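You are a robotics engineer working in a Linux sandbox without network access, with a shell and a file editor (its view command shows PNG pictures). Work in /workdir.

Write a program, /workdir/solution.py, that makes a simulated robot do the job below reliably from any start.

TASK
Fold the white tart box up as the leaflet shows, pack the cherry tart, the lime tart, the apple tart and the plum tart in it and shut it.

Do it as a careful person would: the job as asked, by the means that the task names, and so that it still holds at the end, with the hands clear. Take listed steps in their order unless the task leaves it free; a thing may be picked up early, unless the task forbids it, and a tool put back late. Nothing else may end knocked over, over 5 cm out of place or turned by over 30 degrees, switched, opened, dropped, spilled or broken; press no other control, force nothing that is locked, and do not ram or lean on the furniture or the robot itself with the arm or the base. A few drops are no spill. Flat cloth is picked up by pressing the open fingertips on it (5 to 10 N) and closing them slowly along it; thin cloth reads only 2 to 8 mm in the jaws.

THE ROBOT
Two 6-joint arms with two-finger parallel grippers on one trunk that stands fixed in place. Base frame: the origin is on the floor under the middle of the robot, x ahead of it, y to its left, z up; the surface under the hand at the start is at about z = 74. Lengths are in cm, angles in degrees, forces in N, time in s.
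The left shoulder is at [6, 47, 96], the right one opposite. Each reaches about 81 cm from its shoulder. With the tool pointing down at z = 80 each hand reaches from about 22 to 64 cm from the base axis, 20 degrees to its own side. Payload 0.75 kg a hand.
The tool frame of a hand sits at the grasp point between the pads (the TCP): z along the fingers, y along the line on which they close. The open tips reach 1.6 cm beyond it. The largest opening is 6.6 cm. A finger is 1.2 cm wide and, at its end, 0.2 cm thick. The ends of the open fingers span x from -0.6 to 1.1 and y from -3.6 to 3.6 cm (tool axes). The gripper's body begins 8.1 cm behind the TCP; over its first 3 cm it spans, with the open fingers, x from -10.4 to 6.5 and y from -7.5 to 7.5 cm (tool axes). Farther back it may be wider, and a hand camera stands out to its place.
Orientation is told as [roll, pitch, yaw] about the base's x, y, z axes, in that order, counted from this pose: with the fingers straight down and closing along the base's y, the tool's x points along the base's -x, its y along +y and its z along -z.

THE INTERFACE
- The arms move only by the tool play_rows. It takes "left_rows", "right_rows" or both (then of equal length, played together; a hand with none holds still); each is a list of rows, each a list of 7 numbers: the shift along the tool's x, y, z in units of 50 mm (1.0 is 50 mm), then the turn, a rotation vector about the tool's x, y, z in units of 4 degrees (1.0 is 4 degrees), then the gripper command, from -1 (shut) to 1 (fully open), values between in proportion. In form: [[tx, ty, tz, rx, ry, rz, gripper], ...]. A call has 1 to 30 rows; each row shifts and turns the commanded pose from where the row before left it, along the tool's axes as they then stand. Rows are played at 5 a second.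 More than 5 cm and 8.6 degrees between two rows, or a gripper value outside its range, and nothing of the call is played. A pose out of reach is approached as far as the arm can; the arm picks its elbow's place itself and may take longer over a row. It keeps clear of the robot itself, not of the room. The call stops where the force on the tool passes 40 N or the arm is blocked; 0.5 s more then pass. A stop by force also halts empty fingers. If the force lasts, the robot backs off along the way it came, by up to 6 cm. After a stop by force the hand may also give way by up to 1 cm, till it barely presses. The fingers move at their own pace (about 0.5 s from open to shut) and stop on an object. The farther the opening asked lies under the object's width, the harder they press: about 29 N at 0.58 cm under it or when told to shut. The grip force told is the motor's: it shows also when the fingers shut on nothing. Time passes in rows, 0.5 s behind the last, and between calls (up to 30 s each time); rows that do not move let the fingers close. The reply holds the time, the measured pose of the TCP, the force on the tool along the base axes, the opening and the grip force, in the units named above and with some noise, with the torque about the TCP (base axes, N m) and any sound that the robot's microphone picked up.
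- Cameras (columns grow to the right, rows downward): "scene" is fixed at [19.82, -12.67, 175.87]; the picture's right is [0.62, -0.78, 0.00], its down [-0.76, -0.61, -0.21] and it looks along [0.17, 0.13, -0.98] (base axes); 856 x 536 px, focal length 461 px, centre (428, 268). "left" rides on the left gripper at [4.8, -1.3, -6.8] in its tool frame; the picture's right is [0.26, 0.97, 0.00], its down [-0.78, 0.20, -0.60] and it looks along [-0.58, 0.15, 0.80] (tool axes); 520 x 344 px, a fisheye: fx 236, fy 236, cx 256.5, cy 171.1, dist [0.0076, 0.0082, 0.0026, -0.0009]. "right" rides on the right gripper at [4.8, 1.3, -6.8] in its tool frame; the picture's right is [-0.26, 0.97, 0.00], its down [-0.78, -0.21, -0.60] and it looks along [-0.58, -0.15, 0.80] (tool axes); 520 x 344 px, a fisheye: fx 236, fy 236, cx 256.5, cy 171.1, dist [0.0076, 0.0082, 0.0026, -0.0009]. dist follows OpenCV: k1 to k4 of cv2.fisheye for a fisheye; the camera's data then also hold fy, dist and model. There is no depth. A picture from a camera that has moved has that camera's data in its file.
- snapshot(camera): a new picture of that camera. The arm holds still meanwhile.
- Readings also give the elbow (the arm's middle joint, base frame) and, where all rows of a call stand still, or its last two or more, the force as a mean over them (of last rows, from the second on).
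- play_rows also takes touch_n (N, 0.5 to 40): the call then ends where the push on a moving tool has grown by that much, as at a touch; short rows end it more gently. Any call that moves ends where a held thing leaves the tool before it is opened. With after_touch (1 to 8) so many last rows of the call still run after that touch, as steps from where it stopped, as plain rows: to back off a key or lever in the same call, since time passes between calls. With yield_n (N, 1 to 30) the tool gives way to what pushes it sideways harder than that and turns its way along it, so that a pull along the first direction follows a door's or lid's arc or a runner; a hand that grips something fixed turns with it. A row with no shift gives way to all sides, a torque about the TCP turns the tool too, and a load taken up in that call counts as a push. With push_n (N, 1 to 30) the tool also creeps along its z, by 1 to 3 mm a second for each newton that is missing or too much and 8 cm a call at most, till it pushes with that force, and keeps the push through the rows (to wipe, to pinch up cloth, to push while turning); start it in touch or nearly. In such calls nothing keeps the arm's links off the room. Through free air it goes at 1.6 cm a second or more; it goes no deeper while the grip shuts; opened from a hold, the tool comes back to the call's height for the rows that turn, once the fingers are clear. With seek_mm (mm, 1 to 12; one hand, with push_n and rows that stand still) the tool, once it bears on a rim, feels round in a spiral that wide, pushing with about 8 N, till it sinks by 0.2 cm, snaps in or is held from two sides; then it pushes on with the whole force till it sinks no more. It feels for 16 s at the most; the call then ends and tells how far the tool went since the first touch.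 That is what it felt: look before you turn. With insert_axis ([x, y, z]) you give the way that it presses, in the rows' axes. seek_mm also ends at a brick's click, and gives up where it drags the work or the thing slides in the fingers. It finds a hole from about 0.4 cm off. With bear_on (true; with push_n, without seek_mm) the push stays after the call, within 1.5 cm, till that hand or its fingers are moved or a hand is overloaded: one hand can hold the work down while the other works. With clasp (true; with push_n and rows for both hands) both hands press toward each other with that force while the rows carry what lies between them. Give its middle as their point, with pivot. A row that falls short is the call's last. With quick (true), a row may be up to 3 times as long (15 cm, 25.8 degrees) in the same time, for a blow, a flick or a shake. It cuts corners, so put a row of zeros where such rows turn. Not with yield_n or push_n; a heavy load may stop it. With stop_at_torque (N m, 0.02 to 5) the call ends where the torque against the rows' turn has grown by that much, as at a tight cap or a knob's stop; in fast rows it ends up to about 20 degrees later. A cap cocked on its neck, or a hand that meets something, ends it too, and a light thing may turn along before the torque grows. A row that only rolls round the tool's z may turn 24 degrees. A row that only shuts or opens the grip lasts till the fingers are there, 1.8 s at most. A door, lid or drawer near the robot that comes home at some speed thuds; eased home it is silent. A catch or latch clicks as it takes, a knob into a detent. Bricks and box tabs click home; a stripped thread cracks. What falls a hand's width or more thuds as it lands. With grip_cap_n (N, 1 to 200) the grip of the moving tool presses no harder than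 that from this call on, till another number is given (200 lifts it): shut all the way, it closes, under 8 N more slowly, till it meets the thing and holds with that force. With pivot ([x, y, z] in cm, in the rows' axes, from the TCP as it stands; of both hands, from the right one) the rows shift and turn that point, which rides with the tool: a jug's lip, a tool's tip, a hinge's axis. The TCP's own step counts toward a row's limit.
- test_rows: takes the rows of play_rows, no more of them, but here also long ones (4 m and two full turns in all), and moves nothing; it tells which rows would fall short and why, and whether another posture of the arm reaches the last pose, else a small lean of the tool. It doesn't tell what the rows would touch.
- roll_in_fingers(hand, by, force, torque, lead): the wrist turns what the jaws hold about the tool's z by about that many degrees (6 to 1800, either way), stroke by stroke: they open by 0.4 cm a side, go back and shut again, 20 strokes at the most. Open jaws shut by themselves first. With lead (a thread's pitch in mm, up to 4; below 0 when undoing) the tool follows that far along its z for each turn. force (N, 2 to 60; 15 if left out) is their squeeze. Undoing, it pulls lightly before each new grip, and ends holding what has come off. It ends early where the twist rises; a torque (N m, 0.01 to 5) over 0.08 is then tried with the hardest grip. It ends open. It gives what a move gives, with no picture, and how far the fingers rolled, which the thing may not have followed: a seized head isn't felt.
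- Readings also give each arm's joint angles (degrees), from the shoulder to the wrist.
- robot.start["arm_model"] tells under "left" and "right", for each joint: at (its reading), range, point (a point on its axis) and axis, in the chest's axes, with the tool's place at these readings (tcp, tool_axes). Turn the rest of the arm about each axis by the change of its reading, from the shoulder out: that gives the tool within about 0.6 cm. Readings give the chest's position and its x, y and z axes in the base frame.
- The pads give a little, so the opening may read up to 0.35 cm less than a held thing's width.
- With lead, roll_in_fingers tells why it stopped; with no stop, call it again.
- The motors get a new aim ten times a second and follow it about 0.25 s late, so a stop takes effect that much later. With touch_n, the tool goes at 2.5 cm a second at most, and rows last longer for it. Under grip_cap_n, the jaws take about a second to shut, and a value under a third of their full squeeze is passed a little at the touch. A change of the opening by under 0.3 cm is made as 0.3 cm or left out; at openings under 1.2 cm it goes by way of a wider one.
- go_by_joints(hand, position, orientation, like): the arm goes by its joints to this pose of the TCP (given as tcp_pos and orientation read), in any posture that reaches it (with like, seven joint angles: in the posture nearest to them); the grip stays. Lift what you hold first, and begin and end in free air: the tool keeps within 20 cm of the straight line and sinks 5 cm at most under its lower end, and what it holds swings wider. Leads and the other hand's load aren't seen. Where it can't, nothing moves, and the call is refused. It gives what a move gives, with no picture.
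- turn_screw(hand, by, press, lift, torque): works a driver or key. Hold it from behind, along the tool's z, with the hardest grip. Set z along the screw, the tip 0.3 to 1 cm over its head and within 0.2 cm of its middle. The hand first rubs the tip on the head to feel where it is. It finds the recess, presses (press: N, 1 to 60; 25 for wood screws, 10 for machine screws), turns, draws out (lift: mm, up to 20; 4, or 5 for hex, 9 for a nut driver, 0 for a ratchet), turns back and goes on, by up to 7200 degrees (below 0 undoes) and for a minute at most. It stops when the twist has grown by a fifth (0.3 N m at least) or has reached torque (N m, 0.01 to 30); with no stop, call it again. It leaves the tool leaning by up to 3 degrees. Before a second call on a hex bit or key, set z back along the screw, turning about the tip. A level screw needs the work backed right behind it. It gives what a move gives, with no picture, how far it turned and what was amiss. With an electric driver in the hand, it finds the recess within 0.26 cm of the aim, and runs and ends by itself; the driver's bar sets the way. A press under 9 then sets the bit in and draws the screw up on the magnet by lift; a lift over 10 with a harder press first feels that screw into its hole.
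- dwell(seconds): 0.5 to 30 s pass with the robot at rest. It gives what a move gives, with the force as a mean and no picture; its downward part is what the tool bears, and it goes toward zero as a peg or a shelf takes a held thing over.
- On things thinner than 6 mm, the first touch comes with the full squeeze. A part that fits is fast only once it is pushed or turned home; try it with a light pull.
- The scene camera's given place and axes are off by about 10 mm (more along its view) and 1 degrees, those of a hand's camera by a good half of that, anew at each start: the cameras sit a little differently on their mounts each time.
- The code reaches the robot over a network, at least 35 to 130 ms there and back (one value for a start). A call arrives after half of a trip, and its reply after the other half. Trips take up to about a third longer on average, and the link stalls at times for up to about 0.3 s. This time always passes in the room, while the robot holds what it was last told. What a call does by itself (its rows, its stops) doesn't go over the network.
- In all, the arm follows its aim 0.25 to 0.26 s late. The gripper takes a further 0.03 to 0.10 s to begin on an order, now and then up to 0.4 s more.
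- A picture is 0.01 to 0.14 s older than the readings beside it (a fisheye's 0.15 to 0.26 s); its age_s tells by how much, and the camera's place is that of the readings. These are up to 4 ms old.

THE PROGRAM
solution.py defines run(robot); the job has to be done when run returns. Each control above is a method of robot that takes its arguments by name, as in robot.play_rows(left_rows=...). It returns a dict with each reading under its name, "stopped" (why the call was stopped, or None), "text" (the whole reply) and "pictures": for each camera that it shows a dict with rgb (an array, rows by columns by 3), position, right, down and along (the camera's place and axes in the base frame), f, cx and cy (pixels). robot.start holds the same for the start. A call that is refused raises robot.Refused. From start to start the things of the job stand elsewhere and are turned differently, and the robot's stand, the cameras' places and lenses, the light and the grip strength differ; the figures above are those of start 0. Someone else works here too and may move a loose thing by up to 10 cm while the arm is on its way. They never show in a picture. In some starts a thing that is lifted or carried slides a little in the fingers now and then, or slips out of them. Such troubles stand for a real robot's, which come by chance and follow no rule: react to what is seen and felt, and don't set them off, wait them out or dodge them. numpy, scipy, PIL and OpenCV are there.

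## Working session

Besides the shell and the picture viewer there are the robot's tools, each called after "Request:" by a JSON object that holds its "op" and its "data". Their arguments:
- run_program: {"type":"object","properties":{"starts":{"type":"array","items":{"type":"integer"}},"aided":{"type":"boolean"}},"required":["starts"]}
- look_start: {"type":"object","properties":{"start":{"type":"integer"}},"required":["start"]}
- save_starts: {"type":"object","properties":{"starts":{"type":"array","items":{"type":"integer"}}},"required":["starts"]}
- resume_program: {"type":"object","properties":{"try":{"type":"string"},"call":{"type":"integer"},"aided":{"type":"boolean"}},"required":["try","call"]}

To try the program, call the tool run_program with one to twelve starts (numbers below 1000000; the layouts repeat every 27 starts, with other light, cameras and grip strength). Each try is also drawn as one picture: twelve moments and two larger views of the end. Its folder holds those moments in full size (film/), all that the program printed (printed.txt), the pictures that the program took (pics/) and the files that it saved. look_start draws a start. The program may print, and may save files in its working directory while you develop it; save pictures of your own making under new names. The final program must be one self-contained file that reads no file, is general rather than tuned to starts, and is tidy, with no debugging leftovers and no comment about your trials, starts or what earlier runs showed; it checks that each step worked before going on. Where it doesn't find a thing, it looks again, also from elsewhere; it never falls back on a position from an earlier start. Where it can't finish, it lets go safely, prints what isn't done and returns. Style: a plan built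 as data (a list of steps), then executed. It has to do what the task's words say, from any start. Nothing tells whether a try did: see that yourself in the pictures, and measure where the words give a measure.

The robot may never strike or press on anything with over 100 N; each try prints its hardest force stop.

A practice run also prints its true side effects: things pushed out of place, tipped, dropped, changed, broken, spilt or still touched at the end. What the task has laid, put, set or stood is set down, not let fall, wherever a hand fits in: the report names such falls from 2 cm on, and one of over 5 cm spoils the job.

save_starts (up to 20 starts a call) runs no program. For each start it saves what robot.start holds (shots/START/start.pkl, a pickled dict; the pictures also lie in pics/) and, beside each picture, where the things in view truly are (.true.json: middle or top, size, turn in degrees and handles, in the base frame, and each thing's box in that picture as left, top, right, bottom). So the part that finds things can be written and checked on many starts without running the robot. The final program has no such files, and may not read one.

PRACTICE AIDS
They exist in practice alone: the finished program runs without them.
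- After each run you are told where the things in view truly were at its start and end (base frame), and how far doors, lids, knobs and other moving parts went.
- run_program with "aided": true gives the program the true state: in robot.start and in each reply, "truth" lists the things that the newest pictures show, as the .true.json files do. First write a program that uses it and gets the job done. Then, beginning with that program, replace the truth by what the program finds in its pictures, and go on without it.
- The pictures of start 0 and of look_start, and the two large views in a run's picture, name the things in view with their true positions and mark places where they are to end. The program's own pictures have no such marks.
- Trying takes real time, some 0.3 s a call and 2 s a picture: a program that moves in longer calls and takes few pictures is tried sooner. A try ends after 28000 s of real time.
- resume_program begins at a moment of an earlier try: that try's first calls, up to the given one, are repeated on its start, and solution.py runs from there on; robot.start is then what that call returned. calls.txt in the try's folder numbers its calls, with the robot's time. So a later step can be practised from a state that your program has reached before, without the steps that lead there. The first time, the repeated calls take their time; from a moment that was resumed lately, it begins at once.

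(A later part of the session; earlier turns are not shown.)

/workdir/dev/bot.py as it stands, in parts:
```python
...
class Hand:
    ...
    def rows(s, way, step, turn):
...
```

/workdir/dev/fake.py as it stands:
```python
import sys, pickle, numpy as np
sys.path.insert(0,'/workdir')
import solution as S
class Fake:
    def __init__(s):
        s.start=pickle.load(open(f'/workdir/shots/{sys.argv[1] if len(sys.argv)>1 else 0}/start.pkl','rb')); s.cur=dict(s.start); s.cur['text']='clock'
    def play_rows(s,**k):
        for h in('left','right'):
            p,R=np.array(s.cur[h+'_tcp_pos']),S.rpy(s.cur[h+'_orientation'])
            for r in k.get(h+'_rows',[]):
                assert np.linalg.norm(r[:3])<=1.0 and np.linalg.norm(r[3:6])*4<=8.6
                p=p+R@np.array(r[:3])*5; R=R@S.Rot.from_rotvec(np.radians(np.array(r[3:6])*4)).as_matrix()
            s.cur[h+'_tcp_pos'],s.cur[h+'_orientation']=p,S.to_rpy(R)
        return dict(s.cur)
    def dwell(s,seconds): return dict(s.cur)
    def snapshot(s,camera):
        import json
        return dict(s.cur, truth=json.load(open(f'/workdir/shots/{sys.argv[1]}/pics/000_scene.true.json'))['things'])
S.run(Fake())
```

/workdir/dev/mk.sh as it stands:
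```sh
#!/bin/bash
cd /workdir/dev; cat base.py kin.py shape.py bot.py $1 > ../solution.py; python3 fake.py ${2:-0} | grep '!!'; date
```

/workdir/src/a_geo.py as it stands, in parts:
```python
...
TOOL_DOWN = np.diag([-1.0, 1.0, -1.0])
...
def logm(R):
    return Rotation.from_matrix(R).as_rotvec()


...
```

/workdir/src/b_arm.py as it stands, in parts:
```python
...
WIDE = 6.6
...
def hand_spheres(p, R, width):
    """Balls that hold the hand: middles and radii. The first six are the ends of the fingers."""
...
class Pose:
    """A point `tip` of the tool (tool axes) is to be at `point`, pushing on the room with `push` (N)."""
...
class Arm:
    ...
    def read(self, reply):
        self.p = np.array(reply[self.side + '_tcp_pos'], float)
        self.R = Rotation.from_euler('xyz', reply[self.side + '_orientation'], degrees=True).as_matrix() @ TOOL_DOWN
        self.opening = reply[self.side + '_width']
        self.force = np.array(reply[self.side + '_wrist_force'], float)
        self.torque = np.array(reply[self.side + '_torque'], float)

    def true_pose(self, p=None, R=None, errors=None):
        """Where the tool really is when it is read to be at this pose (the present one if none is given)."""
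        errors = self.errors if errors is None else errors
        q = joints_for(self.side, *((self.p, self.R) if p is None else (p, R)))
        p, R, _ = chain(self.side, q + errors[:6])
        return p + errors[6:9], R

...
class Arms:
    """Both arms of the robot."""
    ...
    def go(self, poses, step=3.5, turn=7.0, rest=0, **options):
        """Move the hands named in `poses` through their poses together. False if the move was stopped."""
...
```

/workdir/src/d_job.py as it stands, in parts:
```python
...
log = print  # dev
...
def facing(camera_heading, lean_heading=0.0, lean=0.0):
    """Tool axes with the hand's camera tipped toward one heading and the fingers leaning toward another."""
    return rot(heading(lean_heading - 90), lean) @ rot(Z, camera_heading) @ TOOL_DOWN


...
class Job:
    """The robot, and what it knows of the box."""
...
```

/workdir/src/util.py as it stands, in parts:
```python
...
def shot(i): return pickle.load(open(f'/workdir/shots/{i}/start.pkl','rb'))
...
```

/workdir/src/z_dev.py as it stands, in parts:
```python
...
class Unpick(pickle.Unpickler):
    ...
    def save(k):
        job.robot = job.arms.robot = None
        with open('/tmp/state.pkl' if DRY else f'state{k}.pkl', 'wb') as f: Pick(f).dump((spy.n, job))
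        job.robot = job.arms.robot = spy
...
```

```bash
cd /workdir/src && cat e_ops.py z_dev.py x3.py mk.sh fake.py lg.py sn.py util.py
```

```text
from d_job import *  # dev


# ---------------------------------------------------------------- folding a panel that lies on the table

SPRING_KEEP, SPRING_BACK = 0.565, 13.0    # a crease keeps this share of what it is folded beyond so many degrees
PINCH_FROM = 26
LENGTH = {'side': 5.15, 'wing': 4.43, 'flap': 4.2, 'inner': 5.0}


def fold_for(rest):
    """How far a crease has to be folded to come to rest at this angle."""
    return rest / SPRING_KEEP + SPRING_BACK


class Crease:
    """Poses of a hand whose jaws close across a crease, with the inner finger on the panel that stays down."""

    def __init__(self, box, name, station, finger, lean=0):
        _, at, way, _ = PANELS[name]
        self.out = box.R @ [*way, 0]
        self.axis = np.cross(self.out, Z)
        self.origin = box.point(*np.where(way, at, station))
        self.level = tool(sin(lean) * self.axis - cos(lean) * Z, -finger * self.out)
        self.finger = finger

    def pose(self, inside, z, tilt, width, press=0.0, inward=0.0, command=None, share=0.0, rows=1):
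        """The inner fingertip is `inside` the crease at height z, and the outer one is raised by `tilt` degrees."""
        R = rot(self.axis, tilt) @ self.level
        tip = fingertip(self.level, self.finger, width)
        point = self.origin - inside * self.out + z * Z
        across = np.array([0, -self.finger * width * share, 0])
        return Pose(point + R @ across, R, tip + across, width if command is None else command,
                    -press * Z - inward * self.out, rows)


def stroke_moves(crease, length, angle, wanted):
    """One stroke that folds a panel from where it rests toward the angle wanted: a list of (poses, options).

    The inner finger pins the box down. The outer one takes the panel's edge along as the hand tips over,
    and, once the panel stands high enough not to slip off, draws it in.
    """
    span = length * cos(angle) + CARD / 2 * sin(angle)
    inside = min(WIDE - 0.6 - span, length - 0.3)
    height = length * sin(angle)
    level, press, under = -2.6, 14, 0.8

    def width(tilt):
        return inside * cos(tilt) + np.sqrt(max(length ** 2 - (height + inside * sin(tilt)) ** 2, 0))

    def reached(tilt):
        return 90 + tilt + np.degrees(np.arcsin(min(inside * cos(tilt) / length, 1)))

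    pinch = angle > PINCH_FROM
    tilt = next((t for t in range(24, 44, 2) if pinch and reached(t) >= wanted), 44)
    start = [crease.pose(inside, height + 4, level, WIDE), crease.pose(inside, CARD + 0.4, level, WIDE, rows=2),
             crease.pose(inside, CARD, level, WIDE, press, share=0.12, rows=3)]
    turn = [crease.pose(inside, CARD, level, inside + span, press, command=inside + span - under, share=0.12, rows=3)]
    turn += [crease.pose(inside, CARD, t, width(t), press, 2, width(t) - under) for t in tilt * np.array([0.22, 0.6, 1])]
    closed, draw = width(tilt), []
    if pinch:
        folded = min(wanted, reached(tilt))
        closed = min((inside * sin(folded) + CARD) / sin(folded - tilt), closed - under)
        draw = [crease.pose(inside, CARD, tilt, w, 10, 2) for w in np.linspace(width(tilt) - under, closed, 6)]
        draw += [crease.pose(inside, CARD, tilt, closed, 10, 2, closed - 0.3, rows=2)]
    back = [crease.pose(inside, CARD, tilt, w, 5) for w in np.linspace(closed, WIDE, int((WIDE - closed) / 0.6) + 3)]
    back += [crease.pose(inside, 3, tilt * 0.7, WIDE), crease.pose(inside, 8, tilt * 0.3, WIDE), crease.pose(9, 11, 0, WIDE)]
    back += back[-1:] * 2
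    return [(start, {}), (turn, {'grip_cap_n': 9}), (draw + back, {'grip_cap_n': 14})]


def crease_panel(job, name, rest, end, station):
    """Fold a panel up from the table, stroke by stroke, until it stays at the angle `rest`."""
    side, length = job.hand(end), LENGTH[name.strip('+-')]

    def merit(finger, lean=0):
        crease = Crease(job.box, name, station, finger, lean)
        poses = [crease.pose(1, CARD, tilt, WIDE) for tilt in (0, 22, 44)] + [crease.pose(4, CARD, 40, 2)]
        facing_box = np.sign(crease.level[:, 0] @ (crease.origin - job.box.point(0, -5)))
        return min(min(ease(side, pose.p, pose.R) for pose in poses), 2) + 0.3 * facing_box - abs(lean) / 20

    finger = max((1, -1), key=merit)
    job.park(OTHER[side])
    job.travel(**{side: Crease(job.box, name, station, finger).pose(9, 11, 0, WIDE)})
    job.look(SIGN)
    for _ in range(8):
        angle = job.box.fold[name]
        if angle > rest - 8:
            return
        lean = max((-18, -9, 0, 9, 18), key=lambda lean: merit(finger, lean)) if angle > PINCH_FROM else 0
        for poses, options in stroke_moves(Crease(job.box, name, station, finger, lean), length, angle, fold_for(rest)):
            if not job.arms.go({side: poses}, **options):
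                job.let_go(side)
                break
        job.look(SIGN, [([name], np.arange(0, 100, 3))])
    raise Failed(f'the {name} would not fold')


# ---------------------------------------------------------------- moving and holding the box

def drag_box(job, x, y):
    """Slide the blank under the fingertips to where both hands reach all of it."""
    yaw = 180 * round(job.box.yaw / 180)
    spots = {1: 11, -1: -19}
    for _ in range(3):
        box = job.box
        if np.hypot(box.x - x, box.y - y) < 1 and abs(box.yaw - yaw) < 3:
            return

        def pressing(end, share, z, press):
            share *= 1.07
            moved = Box(box.x + share * (x - box.x), box.y + share * (y - box.y), box.yaw + share * (yaw - box.yaw))
            return Stance(moved, -90 * end).at(3 * job.near, spots[end], z, 3, push=-press * Z, rows=2)

        job.travel(**{job.hand(end): pressing(end, 0, 2, 0) for end in spots})
        job.arms.go({job.hand(end): [pressing(end, 0, CARD + 0.3, 0)]
                     + [pressing(end, share, CARD, 10) for share in np.linspace(0, 1, 6)]
                     + [pressing(end, 1, CARD, 10), pressing(end, 1, CARD + 0.5, 0), pressing(end, 1, 11, 0)]
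                     for end in spots}, rest=2)
        job.box = Box(x, y, yaw, box.fold)
        job.look(SIGN)
    raise Failed('the blank would not slide into reach')


def hold(job, end, u, v, look=-1, press=16):
    """Pin the box's floor down with the hand from that end."""
    stance, side = Stance(job.box, 90 * end * look, -90 * end, 25), job.hand(end)
    job.travel(**{side: stance.at(u, v, 2, WIDE)})
    job.arms.go({side: [stance.at(u, v, CARD + 0.3, WIDE), stance.at(u, v, CARD, WIDE, push=-press * Z, rows=2)]})


def fold_ear(job, end, sign):
    """Sweep an ear round with one fingertip, low down, and pinch it onto its side wall so that it stays in."""
    name = f"{'front' if end > 0 else 'back'} ear{'+' if sign > 0 else '-'}"
    side = job.hand(end)
    mirror = np.array([sign, end, 1])
    wall = 8.15 + 5 * cos(job.box.fold['side' + name[-1]])

    def finger(u, v, z, lean, width=WIDE, push=(0, 0, 0), **more):
        stance = Stance(job.box, 90 * end, -90 * end, lean)
        return stance.at(*mirror * [u, v, z], width, (-sign, 0, 0), mirror * push, **more)

    job.travel(**{side: finger(wall + 1.8, 12.3, 8, 40)})
    job.arms.go({side: [finger(wall + 1.8, 12.3, 1.4, 40), finger(8.2, 12.3, 1.4, 40, push=(-2, 0, 0)),
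                        finger(5.5, 11.2, 2.0, 40, push=(-2, -2, 0))]}, step=1.5)
    job.view(job.hand(-end))  # log
    job.arms.go({side: [finger(4.2, 9.3, 2.3, 33, push=(-1, -3, 0)), finger(4.0, 7.2, 2.3, 25, 6, (0, -3, 0)),
                        finger(4.6, 5.0, 2.2, 20, 5.2, (1, -3, 0))]}, step=1.5)
    job.view(job.hand(-end))  # log
    job.arms.go({side: [finger(5.5, 3.9, 2.0, 18, 4.1), finger(6.4, 3.4, 1.8, 18, 3), finger(7.2, 3.2, 1.8, 18, 2),
                        finger(7.8, 3.2, 1.8, 18, 1.2), finger(7.8, 3.2, 1.8, 18, 1.2, command=0.3, rows=3)]}, grip_cap_n=16)
    job.view(job.hand(-end))  # log
    job.arms.go({side: [finger(6.6, 3.2, 1.8, 18, 3), finger(5, 3.6, 2.2, 18, 5), finger(4.2, 5.5, 2.6, 20, 6),
                        finger(3.8, 9.5, 3, 25), finger(3.8, 9.5, 9, 25), finger(3.8, 6, 11, 10)]}, step=2, rest=2)
    job.view(side)  # log
    job.box = job.box.but({name: 85})


def roll_front(job):
    """Lift the front wall by its free end, and roll the inner wall over the ears until its tabs catch."""
    side = job.hand(1)

    def finger(v, z, lean, width=0.0, push=(0, 0, 0), **more):
        return Stance(job.box, 90 + 90 * job.near, -90, lean).at(0, v, z, width, (0, -1, 0), push, **more)

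    def arc(radius, angle, lean, width=0.0):
        return finger(8.15 + radius * cos(angle), radius * sin(angle), lean, width, 2 * np.array([0, -sin(angle), cos(angle)]))

    job.travel(**{side: finger(20.5, 4, 42)})
    job.arms.go({side: [finger(20.3, 0.9, 42), finger(18.4, 0.9, 42), arc(9.3, 13, 42), arc(8.6, 28, 42), arc(8, 50, 42)]}, step=1.2)
    job.view(job.hand(-1))  # log
    job.arms.go({side: [arc(7.4, 75, 38, 2.5), arc(6.8, 100, 35, 4.3), arc(6.3, 115, 28, 3.9)]}, step=1.2)
    job.view(job.hand(-1))  # log
    job.arms.go({side: [finger(5, 4.6, 15, 3.6, (0, -2, -3)), finger(5, 1.2, 0, 3.4, (0, -1, -1))]}, step=1.2)
    job.view(job.hand(-1))  # log
    job.arms.go({side: [finger(6, 1.0, 0, 2.4), finger(7, 0.9, 0, 1.4), finger(7.3, 0.9, 0, 1.0, command=0.2, rows=4)]}, grip_cap_n=22)
    job.view(job.hand(-1))  # log
    job.arms.go({side: [finger(6.5, 0.9, 0, 2.6, rows=3), finger(6.5, 9, 0, 2.6), finger(2, 12, 0, WIDE)]}, step=2, rest=2)
    job.view(side)  # log
    job.box = job.box.but({'front': 90, 'rim': 90, 'inner': 90})


# ================================================================ dev harness
import os, pickle, builtins, time, json
np.set_printoptions(precision=2, suppress=True, linewidth=220)
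DRY = os.getcwd().startswith('/workdir/src')
def log(*a):
    if DRY: builtins.print(*a)
    else:
        with open('log.txt', 'a') as f: builtins.print(*a, file=f)
def start_no():
    try: return int(os.getcwd().split('start')[-1])
    except Exception: return int(os.environ.get('START', 0))
NAMES = {'front':'front wall','rim':'wall top','inner':'inner wall','back':'back wall','lid':'lid','flap':'lid flap',
 'side+':'left side','side-':'right side','wing+':'left lid wing','wing-':'right lid wing',
 'front ear+':'left front ear','front ear-':'right front ear','back ear+':'left back ear','back ear-':'right back ear'}
class Spy:
    """logs every call"""
    def __init__(s, robot, n=0):
        s.r = robot; s.start = robot.start; s.n = n; s.Refused = getattr(robot, 'Refused', Exception); s.last = s.moved = robot.start; s.truth = {}; s.frame = None
        s.note(robot.start)
    def note(s, r):
        s.seen = {t['name']: t for t in r.get('truth') or []}; s.truth.update(s.seen)
    def play_rows(s, **k):
        r = s.r.play_rows(**k); s.n += 1; s.last = s.moved = r
        extra = [l for l in r['text'].split('\n') if not l.startswith(('clock', 'left_', 'right_', 'chest', 'left joints', 'right joints', 'stops so'))]
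        if extra: log('   !!', extra)
        return r
    def snapshot(s, camera):
        r = s.r.snapshot(camera=camera); s.n += 1; s.note(r)
        if s.seen:
            b = s.seen.get('white tart box')
            log(f'   [{s.n}] {camera} TRUTH', b and (b['centre'], b['yaw'] % 360 - 180, b['tilt']),
                {k: s.seen['white tart box ' + v]['now'] for k, v in NAMES.items() if abs(s.seen.get('white tart box ' + v, {'now': 0})['now']) > .9})
        if not DRY:
            with open('snaps.pkl', 'ab') as f: pickle.dump((s.n, camera, {k: v for k, v in (s.moved | r).items() if k not in ('text', 'arm_model')}), f)
        return r
    def __getattr__(s, name):
        def call(**k):
            r = getattr(s.r, name)(**k); s.n += 1; s.last = r; return r
        return call
def cheat(job):
    T = job.robot.truth
    job.box = job.box.but({k: T['white tart box ' + v]['now'] for k, v in NAMES.items() if 'white tart box ' + v in T})
_go = Arms.go
def spy_go(self, poses, step=3.5, turn=7.0, rest=0, **options):
    spy = self.robot
    ways = {h: self[h].route(poses[h], step, turn) if h in poses else [(*self[h].want, self[h].width, 0, 0)] for h in SHOULDER}
    n = max(map(len, ways.values()))
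    g = min((hand_gap(*(w[min(i, len(w) - 1)][:3] for w in ways.values())), i) for i in range(n))
    if g[0] < 1.5: log('   !!GAP', spy.n + 1, np.round(g, 1))
    for h in poses:
        e = min((ease(h, *w[:2]), i) for i, w in enumerate(ways[h]))
        if e[0] < 0: log('   !!EASE', spy.n + 1, h, np.round(e, 1), joints_for(h, *ways[h][e[1]][:2]))
        f = min((lambda P, r: (P[6:, 2] - r[6:]).min() - 74)(*hand_spheres(*w[:3])) for w in ways[h])
        if f < .5: log('   !!FLOOR', spy.n + 1, h, round(f, 1))
    ok = _go(self, poses, step, turn, rest, **options)
    box = spy.frame() if spy.frame else Box(0, 0, 0); B, c = box.R, box.point(0, 0)
    for h in poses:
        a = self[h]; tip = poses[h][-1].tip; p, R = a.true_pose(); w = poses[h][-1]
        f = lambda p, R: B.T @ (p + R @ tip - c)
        log(f"[{spy.n}] t={spy.last['clock']:.0f} {h[0]} want {f(w.p, w.R)} off {f(p, R) - f(w.p, w.R)} r {(B.T @ np.degrees(logm(R @ w.R.T))).round(1)} F {(B.T @ a.force).round(0)} T {(B.T @ a.torque)} w {a.opening} gf {spy.last[h + '_finger_force']}")
    return ok
Arms.go = spy_go
class Pick(pickle.Pickler):
    def persistent_id(self, obj): return obj.__name__ if isinstance(obj, type) and obj.__module__ == __name__ else None
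class Unpick(pickle.Unpickler):
    def persistent_load(self, name): return globals()[name]
def dev_run(robot, plan, resume=None, stop=None):
    """resume=(folder, step): go on from the state saved before that step"""
    first = 0
    if resume:
        first = resume[1]; n, job = Unpick(open(f'/workdir/runs/{resume[0]}/state{first}.pkl', 'rb')).load()
        spy = Spy(robot, n); job.robot = job.arms.robot = spy
    else:
        spy = Spy(robot); job = Job(spy)
    spy.frame = lambda: job.box or Box(0, 0, 0)
    def save(k):
        job.robot = job.arms.robot = None
        with open('/tmp/state.pkl' if DRY else f'state{k}.pkl', 'wb') as f: Pick(f).dump((spy.n, job))
        job.robot = job.arms.robot = spy
    for k, (step, *args) in list(enumerate(plan))[first:stop]:
        save(k); log(f'STEP {k} after call {spy.n} t={spy.last["clock"]:.0f}', step.__name__, args)
        try: step(job, *args)
        except Failed as e: log('FAILED', e); builtins.print('FAILED', e); return
    save(k + 1); log(f'STEP {k + 1} after call {spy.n} t={spy.last["clock"]:.0f}')
def park(job, end): job.park(job.hand(end))
def peek(job): cheat(job); job.look(SIGN); job.view('scene')
PLAN = [(find_box,), (drag_box, 38.3, 3), (crease_panel, 'side+', 80, 1, 6.5), (drag_box, 39.7, 2.5), (crease_panel, 'side-', 80, 1, 5),
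        (park, 1), (hold, -1, 0, -4), (fold_ear, 1, 1), (fold_ear, 1, -1), (park, -1), (peek,), (park, 1), (hold, 1, 0, 4), (fold_ear, -1, 1), (fold_ear, -1, -1), (park, 1), (peek,),
        (crease_panel, 'inner', 24, 1, -2), (park, 1), (hold, -1, 0, -5, 1), (roll_front,), (park, 1), (park, -1), (peek,)]
def run(robot): dev_run(robot, PLAN)
#!/bin/bash
# mk.sh EXP START : library + harness + experiment -> solution.py, then a dry run
cd /workdir/src; cat [a-y]_*.py z_dev.py $1 | grep -v '# dev$' > ../solution.py; [ -n "$2" ] && python3 fake.py $2 | grep -e '!!' -e Error; date
import sys, os, pickle, json, numpy as np
N=int(sys.argv[1]) if len(sys.argv)>1 else 0; os.environ['START']=str(N)
sys.path.insert(0,'/workdir')
import runpy, types
S=types.SimpleNamespace(**runpy.run_path('/workdir/solution.py'))
from scipy.spatial.transform import Rotation as Rot
from util import *
class Fake:
    Refused=RuntimeError
    def __init__(s):
        s.start=shot(N%27); s.start['truth']=list(shot_truth(N%27).values()); s.cur=dict(s.start); s.cur['text']='clock'; s.rows=0
    def play_rows(s,**k):
        for h in('left','right'):
            p,R=np.array(s.cur[h+'_tcp_pos']),Rot.from_euler('xyz',s.cur[h+'_orientation'],degrees=True).as_matrix()@S.TOOL_DOWN
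            for r in k.get(h+'_rows',[]):
                assert np.linalg.norm(r[:3])<=1.0 and np.linalg.norm(r[3:6])*4<=8.6
                p=p+R@np.array(r[:3])*5; R=R@Rot.from_rotvec(np.radians(np.array(r[3:6])*4)).as_matrix(); s.cur[h+'_width']=round((r[6]+1)*3.3,2)
            s.cur[h+'_tcp_pos'],s.cur[h+'_orientation']=p,Rot.from_matrix(R@S.TOOL_DOWN).as_euler('xyz',degrees=True)
        s.cur['clock']+=.6+.2*max(len(k.get(h+'_rows',[])) for h in('left','right'))
        return dict(s.cur)
    def dwell(s,seconds): return dict(s.cur)
    def snapshot(s,camera): return dict(s.cur)
FOLD=iter([7,28,77,88]*20)
def look(job,cameras,scans=()):
    for names,ang in scans:
        for n in names: job.box=job.box.but({n:min(next(FOLD),max(ang))})
    return 1
if not os.environ.get('REAL_LOOK'): S.Job.look=look
F=Fake(); S.run(F); print('!! sim time',F.cur['clock'])
# lg.py RUN from to [moves] : short log
import sys,re,glob
L=open(sorted(glob.glob(f'/workdir/runs/{sys.argv[1]}*'))[-1]+'/log.txt').read().split('\n'); a,b=int(sys.argv[2]),int(sys.argv[3]); mv=len(sys.argv)>4
step=-1; last=None; T={}
for l in L:
    if l.startswith('STEP'): step=int(l.split()[1])
    if not a<=step<=b: continue
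    if l.startswith('[') and not mv: continue
    if 'TRUTH' in l:
        h,t=l.split('TRUTH'); i=t.index('{'); d={k:v for k,v in eval(t[i:]).items() if abs(v)>2 or abs(T.get(k,0))>2}; ch={k:v for k,v in d.items() if abs(v-T.get(k,0))>1.5}; T.update(ch)
        if not ch and t[:i]==last: continue
        last=t[:i]; l=h+t[:i]+str(ch)
    if 'SEE' in l:
        i,j=l.index('{'),l.index('}')+1; d=eval(l[i:j]); l=l[:i]+str({k:d.get(k,0) for k in set(d)|set(T) if abs(d.get(k,0)-T.get(k,0))>3})+l[j:]
    l=re.sub(r' T \[.*?\]','',l); l=re.sub(r' +',' ',l).replace('want ','').replace("'",'').replace('[ ','[').replace(' ]',']').replace('. ',' ').replace('.]',']')
    print(l[:170])
# sn.py RUN cols width n n n ... : montage of the snapshots with these call numbers
import sys
from util import *
runs=sys.argv[1].split(','); ims=[]; lab=[]
for run in runs:
    S={n:(c,r) for n,c,r in snaps(run)}
    for n in map(int,sys.argv[4:]):
        if n in S: c,r=S[n]; ims.append(r['pictures'][c]['rgb']); lab.append(f'{run[-2:]}:{n} {c}')
montage(ims,int(sys.argv[2]),int(sys.argv[3]),labels=lab)
import json, pickle, glob, os, time
import numpy as np
from PIL import Image
np.set_printoptions(precision=2, suppress=True, linewidth=200)
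NAMES = {'front':'front wall','rim':'wall top','inner':'inner wall','back':'back wall','lid':'lid','flap':'lid flap',
 'side+':'left side','side-':'right side','wing+':'left lid wing','wing-':'right lid wing',
 'front ear+':'left front ear','front ear-':'right front ear','back ear+':'left back ear','back ear-':'right back ear'}
def shot_truth(i):
    T={}
    for c in ['scene','left','right']:
        for t in json.load(open(f'/workdir/shots/{i}/pics/000_{c}.true.json'))['things']: T[t['name']]=t
    return T
def shot(i): return pickle.load(open(f'/workdir/shots/{i}/start.pkl','rb'))
def load_pic(path):
    p=json.load(open(path+'.json')); p['rgb']=np.array(Image.open(path+'.png').convert('RGB')); return p
def montage(ims, cols, w, out='/tmp/m.png', labels=None):
    from PIL import ImageDraw
    ims=[Image.fromarray(i) if isinstance(i,np.ndarray) else i for i in ims]
    ims=[i.resize((w,int(i.height*w/i.width)),Image.LANCZOS) for i in ims]
    h=max(i.height for i in ims); M=Image.new('RGB',(cols*w,-(-len(ims)//cols)*h))
    for k,i in enumerate(ims):
        if labels: ImageDraw.Draw(i).text((3,3),str(labels[k]),fill=(0,255,255))
        M.paste(i,((k%cols)*w,(k//cols)*h))
    M.save(out); print(M.size)
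def overlay(view, box, scale=2):
    import cv2
    im=cv2.resize(view.rgb,None,fx=scale,fy=scale,interpolation=cv2.INTER_CUBIC).copy()
    P,px,n,o=view.outline(box)
    if len(P):
        off,cl=view.find_edges(px,n,4)
        for p,c,d in zip(px,cl,off): cv2.circle(im,tuple(int(v) for v in ((p+.5)*scale-.5).round()),1,(0,200,0) if c and abs(d-view.own[6])<1.2 else (255,0,0),-1)
    return im
def snaps(run):
    run=sorted(glob.glob(f'/workdir/runs/{run}*'))[-1]; out=[]
    with open(run+'/snaps.pkl','rb') as f:
        while True:
            try: out.append(pickle.load(f))
            except EOFError: return out
def true_flat(T):
    """x,y,yaw from the parts' centres of a flat blank"""
    c=np.array(T['white tart box']['centre'][:2]); A=[];B=[]
    for n,uv in (('lid flap',(0,-30.7)),('lid',(0,-20.9)),('inner wall',(0,16.45)),('wall top',(0,13.6)),('front wall',(0,10.72)),('back wall',(0,-10.72)),('left side',(10.72,0)),('right side',(-10.72,0)),('',(0,0))):
        t=T.get(('white tart box '+n).strip())
        if t: A.append(uv); B.append(t['centre'][:2])
    A=np.array(A,float);B=np.array(B); a=A-A.mean(0); b=B-B.mean(0)
    th=np.arctan2((a[:,0]*b[:,1]-a[:,1]*b[:,0]).sum(),(a*b).sum()); R=np.array([[np.cos(th),-np.sin(th)],[np.sin(th),np.cos(th)]])
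    return (*(B.mean(0)-R@A.mean(0)),np.degrees(th))
class _Un(pickle.Unpickler):
    def persistent_load(self, name): return self.G[name]
def load_state(run,k,G):
    u=_Un(open(sorted(glob.glob(f'/workdir/runs/{run}*'))[-1]+f'/state{k}.pkl','rb')); u.G=G; return u.load()[1]
def truth_folds(r,old=None):
    T={t['name']:t for t in r.get('truth') or []}
    return (old or {})|{k:T['white tart box '+v]['now'] for k,v in NAMES.items() if 'white tart box '+v in T}
class Replay:
    """a robot that serves recorded snapshots"""
    def __init__(s,job,S): s.job,s.S=job,list(S); job.robot=s
    def snapshot(s,camera):
        n,c,r=s.S.pop(0); assert c==camera,(n,c,camera)
        for a in s.job.arms.arm.values(): a.read(r)
        return r
```

```bash
cd /workdir && ls runs | tail -12; ls start0/pics; cd src; python3 lg.py 030_start19 6 21 1 | head -120
```

```text
027_start16
027_start19
027_start9
028_start100
028_start19
028_start46
028_start73
029_start100
029_start16
029_start19
030_start16
030_start19
000_left.json
000_left.png
000_right.json
000_right.png
000_scene.json
000_scene.png
STEP 6 after call 88 t=170 hold [-1, 0, -4]
[89] t=173 r [0 -4 2] off [-0.51 -0.01 -0.67] r [-0.4 0.4 0.3] F [-3 -3 1] w 6.6 gf 0.1
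[90] t=174 r [0 -4 0.3] off [-0.38 0.04 0.13] r [-0.5 0 1.3] F [-8 -7 26] w 6.54 gf 0.1
STEP 7 after call 90 t=174 fold_ear [1, 1]
[91] t=179 l [14.76 13.29 9.26] off [-0.43 -0.18 -0.34] r [-0.1 0.5 -0.1] F [-7 4 1] w 6.6 gf 0.1
[92] t=182 l [5.5 11.2 2] off [-1.07 -0.96 -0.39] r [-0.2 1.3 -1.2] F [7 -3 -4] w 6.6 gf 0.0
 [93] right ([40.3, 1.3, 74.1], 3.0, 0) {side+: 74.8, side-: 73.9, front ear+: 72.1}
[94] t=184 l [4.6 5 2.2] off [-0.31 -1.06 0.02] r [-1 0.4 0.1] F [-4 5 0] w 5.13 gf 0.5
 [95] right ([40.3, 1.3, 74.1], 3.0, 0) {front ear+: 135.5}
[96] t=187 l [7.8 3.2 1.8] off [-0.29 -0.26 -0.22] r [0.1 0.6 -0.1] F [-1 1 4] w 1.11 gf 15.3
 [97] right ([40.3, 1.4, 74.1], 3.0, 0) {side+: 83.0, front ear+: 172.0}
[98] t=190 l [3.8 6 11] off [0.01 -0.15 -0.21] r [0.1 0.6 -0.2] F [-8 7 0] w 6.6 gf 0.0
 [99] left ([40.3, 1.4, 74.1], 3.0, 0) {side+: 69.4, front ear+: 72.4}
STEP 8 after call 99 t=190 fold_ear [1, -1]
[100] t=194 l [-11.42 12.3 8] off [-0.06 -0.23 -0.12] r [-0.1 -0.5 -0.1] F [1 1 2] w 6.6 gf 0.0
 !! ["left hand out of reach, approached as far as the arm can: row 1 (row 1: the arm would meet the robots body; short by 0.7 cm and 0.0 degrees)"]
[101] t=194 l [-5.5 11.2 2] off [-5.93 0.82 5.43] r [-0.1 -0.4 0.2] F [1 1 2] w 6.6 gf 0.1
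 [102] right ([40.4, 1.4, 74.1], 3.0, 0) {}
[103] t=198 l [-4.6 5 2.2] off [-1.16 -0.15 -0.54] r [0.3 0.9 -1.2] F [-3 6 2] w 5.19 gf 0.0
[105] t=201 l [-7.8 3.2 1.8] off [0.19 0.61 -0.78] r [0.7 0.4 0.1] F [4 -2 1] w 0.33 gf 6.3
 [106] right ([40.3, 1.4, 74.1], 4.0, 0) {side-: 85.4}
[107] t=204 l [-3.8 6 11] off [-0.35 0.39 -0.86] r [0.8 0.8 -0.4] F [-4 7 -1] w 6.6 gf 0.1
 [108] left ([40.3, 1.4, 74.1], 4.0, 0) {side-: 74.0}
STEP 9 after call 108 t=204 park [-1]
[109] t=207 r [-15.26 -31.46 21.6] off [-0.01 0.03 0.06] r [0.3 -0.4 0.6] F [3 3 -1] w 6.6 gf 0.0
STEP 10 after call 109 t=207 peek []
 [110] left ([40.1, 1.1, 74.1], 4.0, 0) {}
 SEE [40.25 1.26 3.71] {} 0.97
STEP 11 after call 112 t=207 park [1]
[113] t=213 l [-11.3 30.53 21.6] off [0.04 0.11 -0.44] r [0.2 0.9 -0.4] F [2 -2 0] w 6.6 gf 0.0
STEP 12 after call 113 t=213 hold [1, 0, 4]
[114] t=216 l [-0 4 2] off [-0.47 0.6 -0.85] r [0.9 1.2 -0.7] F [-0 2 3] w 6.6 gf 0.0
[115] t=217 l [-0 4 0.3] off [-0.32 0.5 0.03] r [0.7 0.7 -1] F [-9 13 32] w 6.51 gf 0.0
STEP 13 after call 115 t=217 fold_ear [-1, 1]
[116] t=222 r [14.95 -13.29 9.26] off [-0.27 0.36 -0.45] r [0.1 0.3 0.8] F [-9 -3 2] w 6.6 gf 0.1
[117] t=225 r [5.5 -11.2 2] off [-1.35 1.39 -0.63] r [0.2 1.5 1.6] F [7 2 -4] w 6.6 gf 0.1
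 [118] left ([40.3, 0.9, 74.1], 3.0, 0) {side+: 73.9, back ear+: 78.7}
 !! [stopped in row 5 (left hand): the force on the tool passed its limit at 40 N (the readings are from after the stop); the commanded pose is now the measured one]
[119] t=226 r [4.6 -5 2.2] off [-0.26 -3.46 -1.22] r [8.3 1.9 -1] F [8 5 -4] w 5.22 gf 0.1
 [120] left ([40.5, 0.9, 74.1], 4.0, 0) {side+: 64.1, back ear+: 89.6}
[121] t=229 r [7.8 -3.2 1.8] off [0.22 0.07 1.08] r [0.4 -0.3 -0.4] F [-9 -7 1] w 0.33 gf 0.0
 [122] left ([39.4, 5.7, 74.2], 21.0, 0) {side+: 73.3, back ear+: 73.6}
[123] t=233 r [3.8 -6 11] off [0.07 0.09 0.87] r [0.9 -0.3 -0.4] F [-9 -7 0] w 6.6 gf 0.1
 [124] right ([38.2, 6.2, 74.2], 21.0, 0) {back ear+: 53.6}
STEP 14 after call 124 t=233 fold_ear [-1, -1]
[125] t=236 r [-11.37 -12.3 8] off [-0.01 0 0.56] r [0.9 -0.8 -0.7] F [1 -0 2] w 6.6 gf 0.1
[126] t=239 r [-5.5 -11.2 2] off [0.49 0.4 1.19] r [1.4 -1.4 -0.7] F [-4 -2 2] w 6.6 gf 0.0
[128] t=241 r [-4.6 -5 2.2] off [-0.64 1.13 1.1] r [1.5 -0.6 0.9] F [-2 -5 1] w 5.19 gf 0.1
[130] t=244 r [-7.8 -3.2 1.8] off [0.25 0.02 0.78] r [0.4 -1.1 -0.2] F [3 4 1] w 0.33 gf 3.4
 [131] left ([39.8, 4.4, 74.1], 6.0, 0) {side-: 86.6}
[132] t=248 r [-3.8 -6 11] off [0.17 0.14 0.87] r [0.5 -0.9 -0.5] F [-4 -3 -1] w 6.6 gf 0.1
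 [133] right ([39.8, 4.3, 74.1], 6.0, 0) {side-: 74.0}
STEP 15 after call 133 t=248 park [1]
[134] t=251 l [-11.3 30.53 21.6] off [0.41 0.02 1.64] r [-3.8 -2 0.4] F [5 -2 1] w 6.6 gf 0.1
STEP 16 after call 134 t=251 peek []
 SEE [39.91 4.59 6.2] {} 0.97
STEP 17 after call 137 t=251 crease_panel [inner, 24, 1, -2]
[138] t=256 r [-16.68 -33.98 21.6] off [-0.43 -0.05 0.55] r [1.4 -1.1 -0.3] F [4 2 1] w 6.6 gf 0.1
[139] t=259 l [-1.55 8.2 12.6] off [0.76 -0.23 2.59] r [-3 -1.4 0.5] F [-3 6 -0] w 6.6 gf 0.1
 SEE [39.84 4.47 6.19] {} 0.94
[142] t=262 l [-2 13.69 0.26] off [0.36 -0.24 1.19] r [-1.5 -0.1 0.2] F [1 -1 3] w 6.6 gf 0.0
[143] t=265 l [-2 12.9 0.3] off [-0.02 -1.67 0.88] r [-4.2 0.1 0.6] F [-4 9 2] w 4.8 gf 0.0
[144] t=268 l [-2 4.9 11] off [0.55 -0.34 2.7] r [-2.9 -1.6 0.5] F [-4 6 -0] w 6.57 gf 0.1
 SEE [39.85 4.49 6.19] {} 0.96
[147] t=271 l [-2 13.69 0.26] off [0.15 -0.48 1.24] r [-1.7 -0.3 -0.1] F [2 -2 1] w 6.57 gf 0.0
[148] t=274 l [-2 12.9 0.3] off [0.04 -1.47 0.9] r [-4.3 0.3 1] F [-5 7 3] w 4.77 gf 0.0
[149] t=278 l [-2 4.9 11] off [0.9 -0.44 3.08] r [-3 -1.3 0.6] F [-4 6 1] w 6.57 gf 0.0
 SEE [39.84 4.48 6.21] {} 0.96
[152] t=280 l [-2 13.69 0.26] off [0.46 -0.3 1.21] r [-1.5 0 -0.2] F [-0 -0 2] w 6.57 gf 0.0
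[153] t=283 l [-2 12.9 0.3] off [0.14 -1.51 1.02] r [-4.3 0.2 0.6] F [-3 7 3] w 4.8 gf 0.1
[154] t=287 l [-2 4.9 11] off [0.78 -0.66 2.85] r [-3 -1.4 0.5] F [-4 6 1] w 6.6 gf 0.0
 SEE [39.85 4.46 6.18] {} 0.95
[157] t=290 l [-2 13.69 0.26] off [0.28 -0.27 1.19] r [-1.5 0 0.2] F [-1 -0 2] w 6.6 gf 0.1
[158] t=292 l [-2 12.9 0.3] off [0.19 -1.59 0.87] r [-4.3 0.1 0.8] F [-5 7 2] w 4.8 gf 0.0
[159] t=296 l [-2 4.9 11] off [0.7 -0.54 2.75] r [-3.1 -1.5 0.4] F [-3 7 0] w 6.6 gf 0.1
 SEE [39.85 4.45 6.19] {} 0.96
[162] t=299 l [-2 13.69 0.26] off [0.31 -0.43 1.24] r [-1.6 0.1 0.4] F [0 -1 2] w 6.6 gf 0.1
[163] t=302 l [-2 12.9 0.3] off [0.2 -1.7 0.92] r [-4.3 0.2 0.6] F [-4 8 1] w 4.8 gf 0.0
[164] t=305 l [-2 4.9 11] off [1.03 -0.59 2.72] r [-3.1 -1.2 0.6] F [-4 6 -0] w 6.6 gf 0.1
 SEE [39.86 4.47 6.19] {} 0.96
[167] t=308 l [-2 13.69 0.26] off [0.43 -0.35 1.14] r [-1.6 -0.2 0.4] F [1 -1 3] w 6.6 gf 0.1
[168] t=311 l [-2 12.9 0.3] off [0.04 -1.58 0.85] r [-4.1 0.2 0.8] F [-4 7 2] w 4.83 gf 0.0
[169] t=314 l [-2 4.9 11] off [0.71 -0.62 2.6] r [-3 -1.5 0.4] F [-5 6 -1] w 6.6 gf 0.0
 SEE [39.85 4.47 6.17] {} 0.95
[172] t=317 l [-2 13.69 0.26] off [0.39 -0.46 1.38] r [-1.7 0 0.2] F [1 -2 2] w 6.6 gf 0.1
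[173] t=320 l [-2 12.9 0.3] off [0.12 -1.6 1.02] r [-4.4 0.2 0.8] F [-4 8 2] w 4.8 gf 0.0
[174] t=323 l [-2 4.9 11] off [0.92 -0.42 2.62] r [-2.9 -1.4 0.5] F [-4 5 -1] w 6.6 gf 0.0
 SEE [39.86 4.47 6.19] {} 0.94
[177] t=326 l [-2 13.69 0.26] off [0.3 -0.27 1.15] r [-1.4 0 0.3] F [2 -1 2] w 6.6 gf 0.0
[178] t=329 l [-2 12.9 0.3] off [0.19 -1.66 0.91] r [-4.4 0.4 0.9] F [-3 7 2] w 4.8 gf 0.0
[179] t=332 l [-2 4.9 11] off [0.89 -0.25 2.79] r [-2.9 -1.2 0.6] F [-4 7 1] w 6.57 gf 0.1
 SEE [39.86 4.47 6.19] {} 0.94
FAILED the inner would not fold
```

View /workdir/start0/pics/000_scene.png

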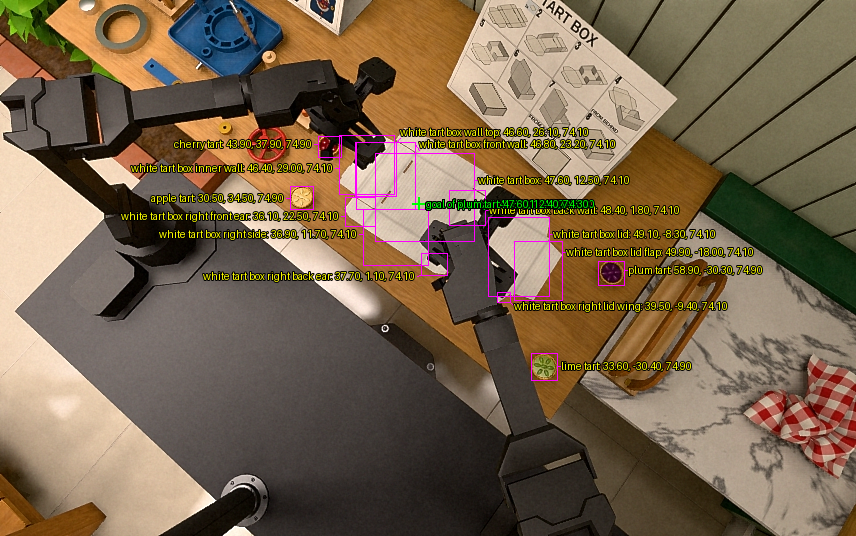

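```bash
cd /workdir && ls; ls *.png dev/*.png 2>/dev/null | head -30; ls runs | head -20; ls runs/030_start19 runs/030_start19/film | head -60
```

```text
dev
pics
runs
shots
solution.py
src
start0
dev/avg.png
003_start0
004_start0
005_start0
006_start0
007_start0
008_start0
009_start0
010_start1
010_start2
010_start3
010_start4
011_start0
012_start0
013_start0
014_start0
015_start108
015_start27
015_start54
015_start81
016_start100
runs/030_start19:
calls.txt
film
film.png
log.txt
pics
printed.txt
snaps.pkl
solution.py
state0.pkl
state1.pkl
state10.pkl
state11.pkl
state12.pkl
state13.pkl
state14.pkl
state15.pkl
state16.pkl
state17.pkl
state2.pkl
state3.pkl
state4.pkl
state5.pkl
state6.pkl
state7.pkl
state8.pkl
state9.pkl

runs/030_start19/film:
00_0s.png
01_21s.png
02_47s.png
03_69s.png
04_88s.png
05_115s.png
06_141s.png
07_184s.png
08_208s.png
09_251s.png
10_296s.png
11_333s.png
```

```bash
cd /workdir && ls dev pics | head -60; python3 - <<'E'
import sys; sys.path.insert(0,'src')
from util import *
import cv2
# rectify leaflet from a few scene shots, average none
im=shot(0)['pictures']['scene']['rgb']
src=np.float32([[515,-22],[678,98],[600,200],[447,88]])
H=cv2.getPerspectiveTransform(src,np.float32([[0,0],[1000,0],[1000,700],[0,700]]))
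Image.fromarray(cv2.warpPerspective(im,H,(1000,700),flags=cv2.INTER_CUBIC)).save('/tmp/m.png')
E
```

```text
dev:
avg.png
base.py
bot.py
bot0.py
e1.py
e10.py
e11.py
e12.py
e13.py
e14.py
e15.py
e16.py
e17.py
e18.py
e2.py
e3.py
e4.py
e5.py
e6.py
e7.py
e8.py
e9.py
fake.py
kin.py
log.pkl
mk.sh
mont.py
ortho.py
shape.py
state.pkl
tipcal.py

pics:
```

View /tmp/m.png

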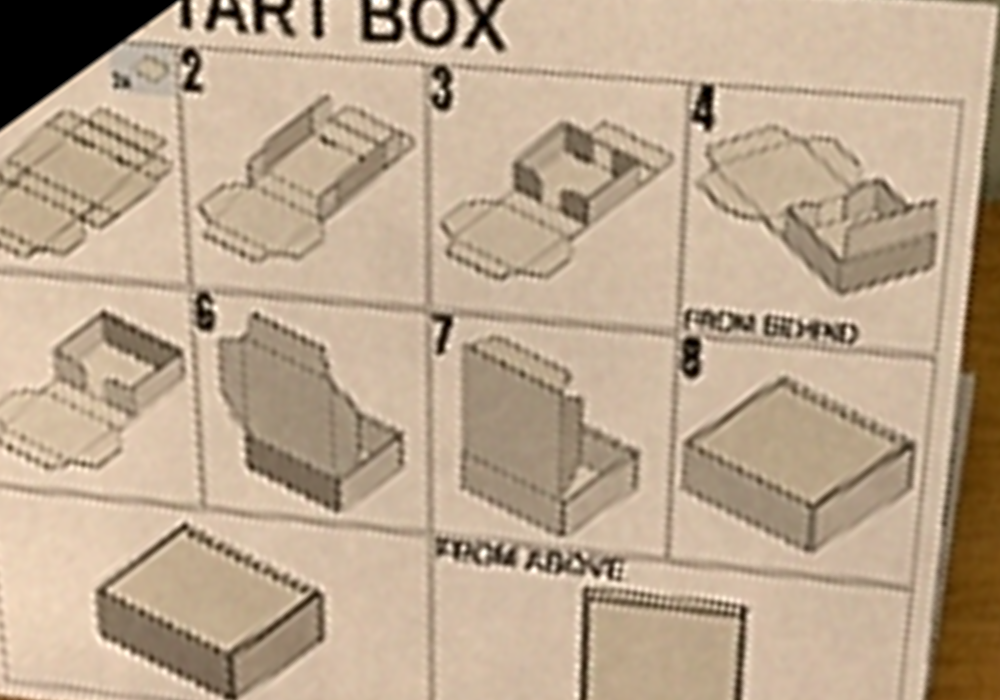

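```bash
cd /workdir/src && cat > x5.py <<'E'
def run(robot):
    import re
    job = Job(robot)
    for side in ('left',):
        arm = job.arms[side]
        for name, R in (('cam+x', facing(0)), ('cam-y', facing(-90)), ('cam-x', facing(-170)), ('cam+y lean40', facing(90, -90, 40)), ('cam-y lean40', facing(-90,-90,40)), ('cam+x leanx30', facing(0, 0, 30)), ('cam-y leanx30', facing(-90, 0, 30))):
            for y, z in ((-5, 78), (10, 78), (25, 78), (10, 90)):
                p0 = np.array([40, y, z]); rows = []
                at, axes = arm.p, arm.R
                for p in (p0, p0 - 30 * X):
                    rows.append([float(v) for v in (*(axes.T @ (p - at)) / 5, *np.degrees(logm(axes.T @ R)) / 4, 1)]); at, axes = p, R
                r = robot.test_rows(**{side + '_rows': rows})
                m, rad = hand_spheres(p0, R, WIDE)
                t = r['text'] if isinstance(r, dict) else str(r)
                log(name, y, z, 'minx-rel', round((m[:, 0] - rad).min() - 40, 1), re.sub(r'\s+', ' ', t)[:260])
    arm = job.arms['left']
    for k in range(3):
        p = np.array([40, 15 + 3 * k, 90.]); R = facing(-40 * k)
        eul = Rotation.from_matrix(R @ TOOL_DOWN).as_euler('xyz', degrees=True)
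        r = robot.go_by_joints(hand='left', position=p.tolist(), orientation=eul.tolist(), like=robot.start['left_joint angles'])
        arm.read(r); log(r['clock'], arm.p - p, np.degrees(logm(arm.R @ R.T)), r['text'][:300] if k == 0 else '')
        arm.aim = p, R; arm.want = arm.true_pose(p, R)
        for d in (X, -X, Z, -Z):
            job.arms.go({'left': [Pose(p + 3 * d, R, (0, 0, 0))]}, rest=2); log('   ', arm.true_pose()[0] - p - 3 * d, np.degrees(logm(arm.R @ R.T)))
_go2 = _go; Arms.go = _go
E
./mk.sh x5.py
```

```text
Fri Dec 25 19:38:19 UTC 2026
```

Request:
{"op": "run_program", "data": {"starts": [0], "aided": true}}

```text
start 0: the program ran to its end; ended at 20 s after 43 calls; force stops 0; side effects: none; picture: runs/031_start0/film.png
truly, at the start (base frame, cm): white tart box middle [47.6, 12.5, 74.1], turned -176.0 degrees; cherry tart middle [43.9, 37.9, 74.9], turned -152.0 degrees; white tart box inside top [47.6, 12.4, 74.3], turned -176.0 degrees; lime tart middle [33.6, -30.4, 74.9], turned -63.0 degrees; apple tart middle [30.5, 34.5, 74.9], turned -79.0 degrees; plum tart middle [58.9, -30.3, 74.9], turned -46.0 degrees; white tart box right lid wing middle [39.5, -9.4, 74.1], turned to 0.0 degrees (shut 90.0, open 0.0); white tart box right front ear middle [36.1, 22.5, 74.1], turned to -0.0 degrees (shut 90.0, open 0.0); white tart box front wall middle [46.8, 23.2, 74.1], turned to -0.0 degrees (shut 90.0, open 0.0); white tart box wall top middle [46.6, 26.1, 74.1], turned to -0.0 degrees (shut 90.0, open 0.0); white tart box right back ear middle [37.7, 1.1, 74.1], turned to 0.0 degrees (shut 90.0, open 0.0); white tart box inner wall middle [46.4, 29.0, 74.1], turned to -0.0 degrees (shut 90.0, open 0.0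); white tart box right side middle [36.9, 11.7, 74.1], turned to -0.0 degrees (shut 90.0, open 0.0); white tart box lid middle [49.1, -8.3, 74.1], turned to 0.0 degrees (shut 90.0, open 0.0); white tart box back wall middle [48.4, 1.8, 74.1], turned to -0.0 degrees (shut 90.0, open 0.0); white tart box lid flap middle [49.9, -18.0, 74.1], turned to 0.0 degrees (shut 90.0, open 0.0)
truly, at the end (base frame, cm): white tart box middle [47.6, 12.5, 74.1], turned -176.0 degrees; cherry tart middle [43.9, 37.9, 74.9], turned -152.0 degrees; white tart box inside top [47.6, 12.4, 74.3], turned -176.0 degrees; lime tart middle [33.6, -30.4, 74.9], turned -63.0 degrees; apple tart middle [30.5, 34.5, 74.9], turned -79.0 degrees; plum tart middle [58.9, -30.3, 74.9], turned -46.0 degrees; white tart box right front ear middle [36.1, 22.5, 74.1], turned to -0.0 degrees (shut 90.0, open 0.0); white tart box front wall middle [46.8, 23.2, 74.1], turned to -0.0 degrees (shut 90.0, open 0.0); white tart box wall top middle [46.6, 26.1, 74.1], turned to -0.0 degrees (shut 90.0, open 0.0); white tart box right side middle [36.9, 11.7, 74.1], turned to -0.0 degrees (shut 90.0, open 0.0); white tart box inner wall middle [46.4, 29.0, 74.1], turned to -0.0 degrees (shut 90.0, open 0.0); white tart box left front ear middle [57.5, 24.1, 74.1], turned to -0.0 degrees (shut 90.0, open 0.0); white tart box right back ear middle [37.7, 1.1, 74.1], turned to 0.0 degrees (shut 90.0, open 0.0); white tart box left side middle [58.3, 13.3, 74.1], turned to -0.0 degrees (shut 90.0, open 0.0); white tart box back wall middle [48.4, 1.8, 74.1], turned to -0.0 degrees (shut 90.0, open 0.0); white tart box right lid wing middle [39.5, -9.4, 74.1], turned to 0.0 degrees (shut 90.0, open 0.0)
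truly, parts that move: white tart box right lid wing turns from 90 (shut) to 0 (open) degrees: 0 at the start, 0 to 0 on the way, 0 at the end; white tart box right front ear turns from 90 (shut) to 0 (open) degrees: -0 at the start, -0 to -0 on the way, -0 at the end; white tart box front wall turns from 90 (shut) to 0 (open) degrees: -0 at the start, -0 to -0 on the way, -0 at the end; white tart box wall top turns from 90 (shut) to 0 (open) degrees: -0 at the start, -0 to -0 on the way, -0 at the end; white tart box right back ear turns from 90 (shut) to 0 (open) degrees: 0 at the start, 0 to 0 on the way, 0 at the end; white tart box inner wall turns from 90 (shut) to 0 (open) degrees: -0 at the start, -0 to -0 on the way, -0 at the end; white tart box right side turns from 90 (shut) to 0 (open) degrees: -0 at the start, -0 to -0 on the way, -0 at the end; white tart box lid turns from 90 (shut) to 0 (open) degrees: 0 at the start, 0 to 0 on the way, 0 at the end
```

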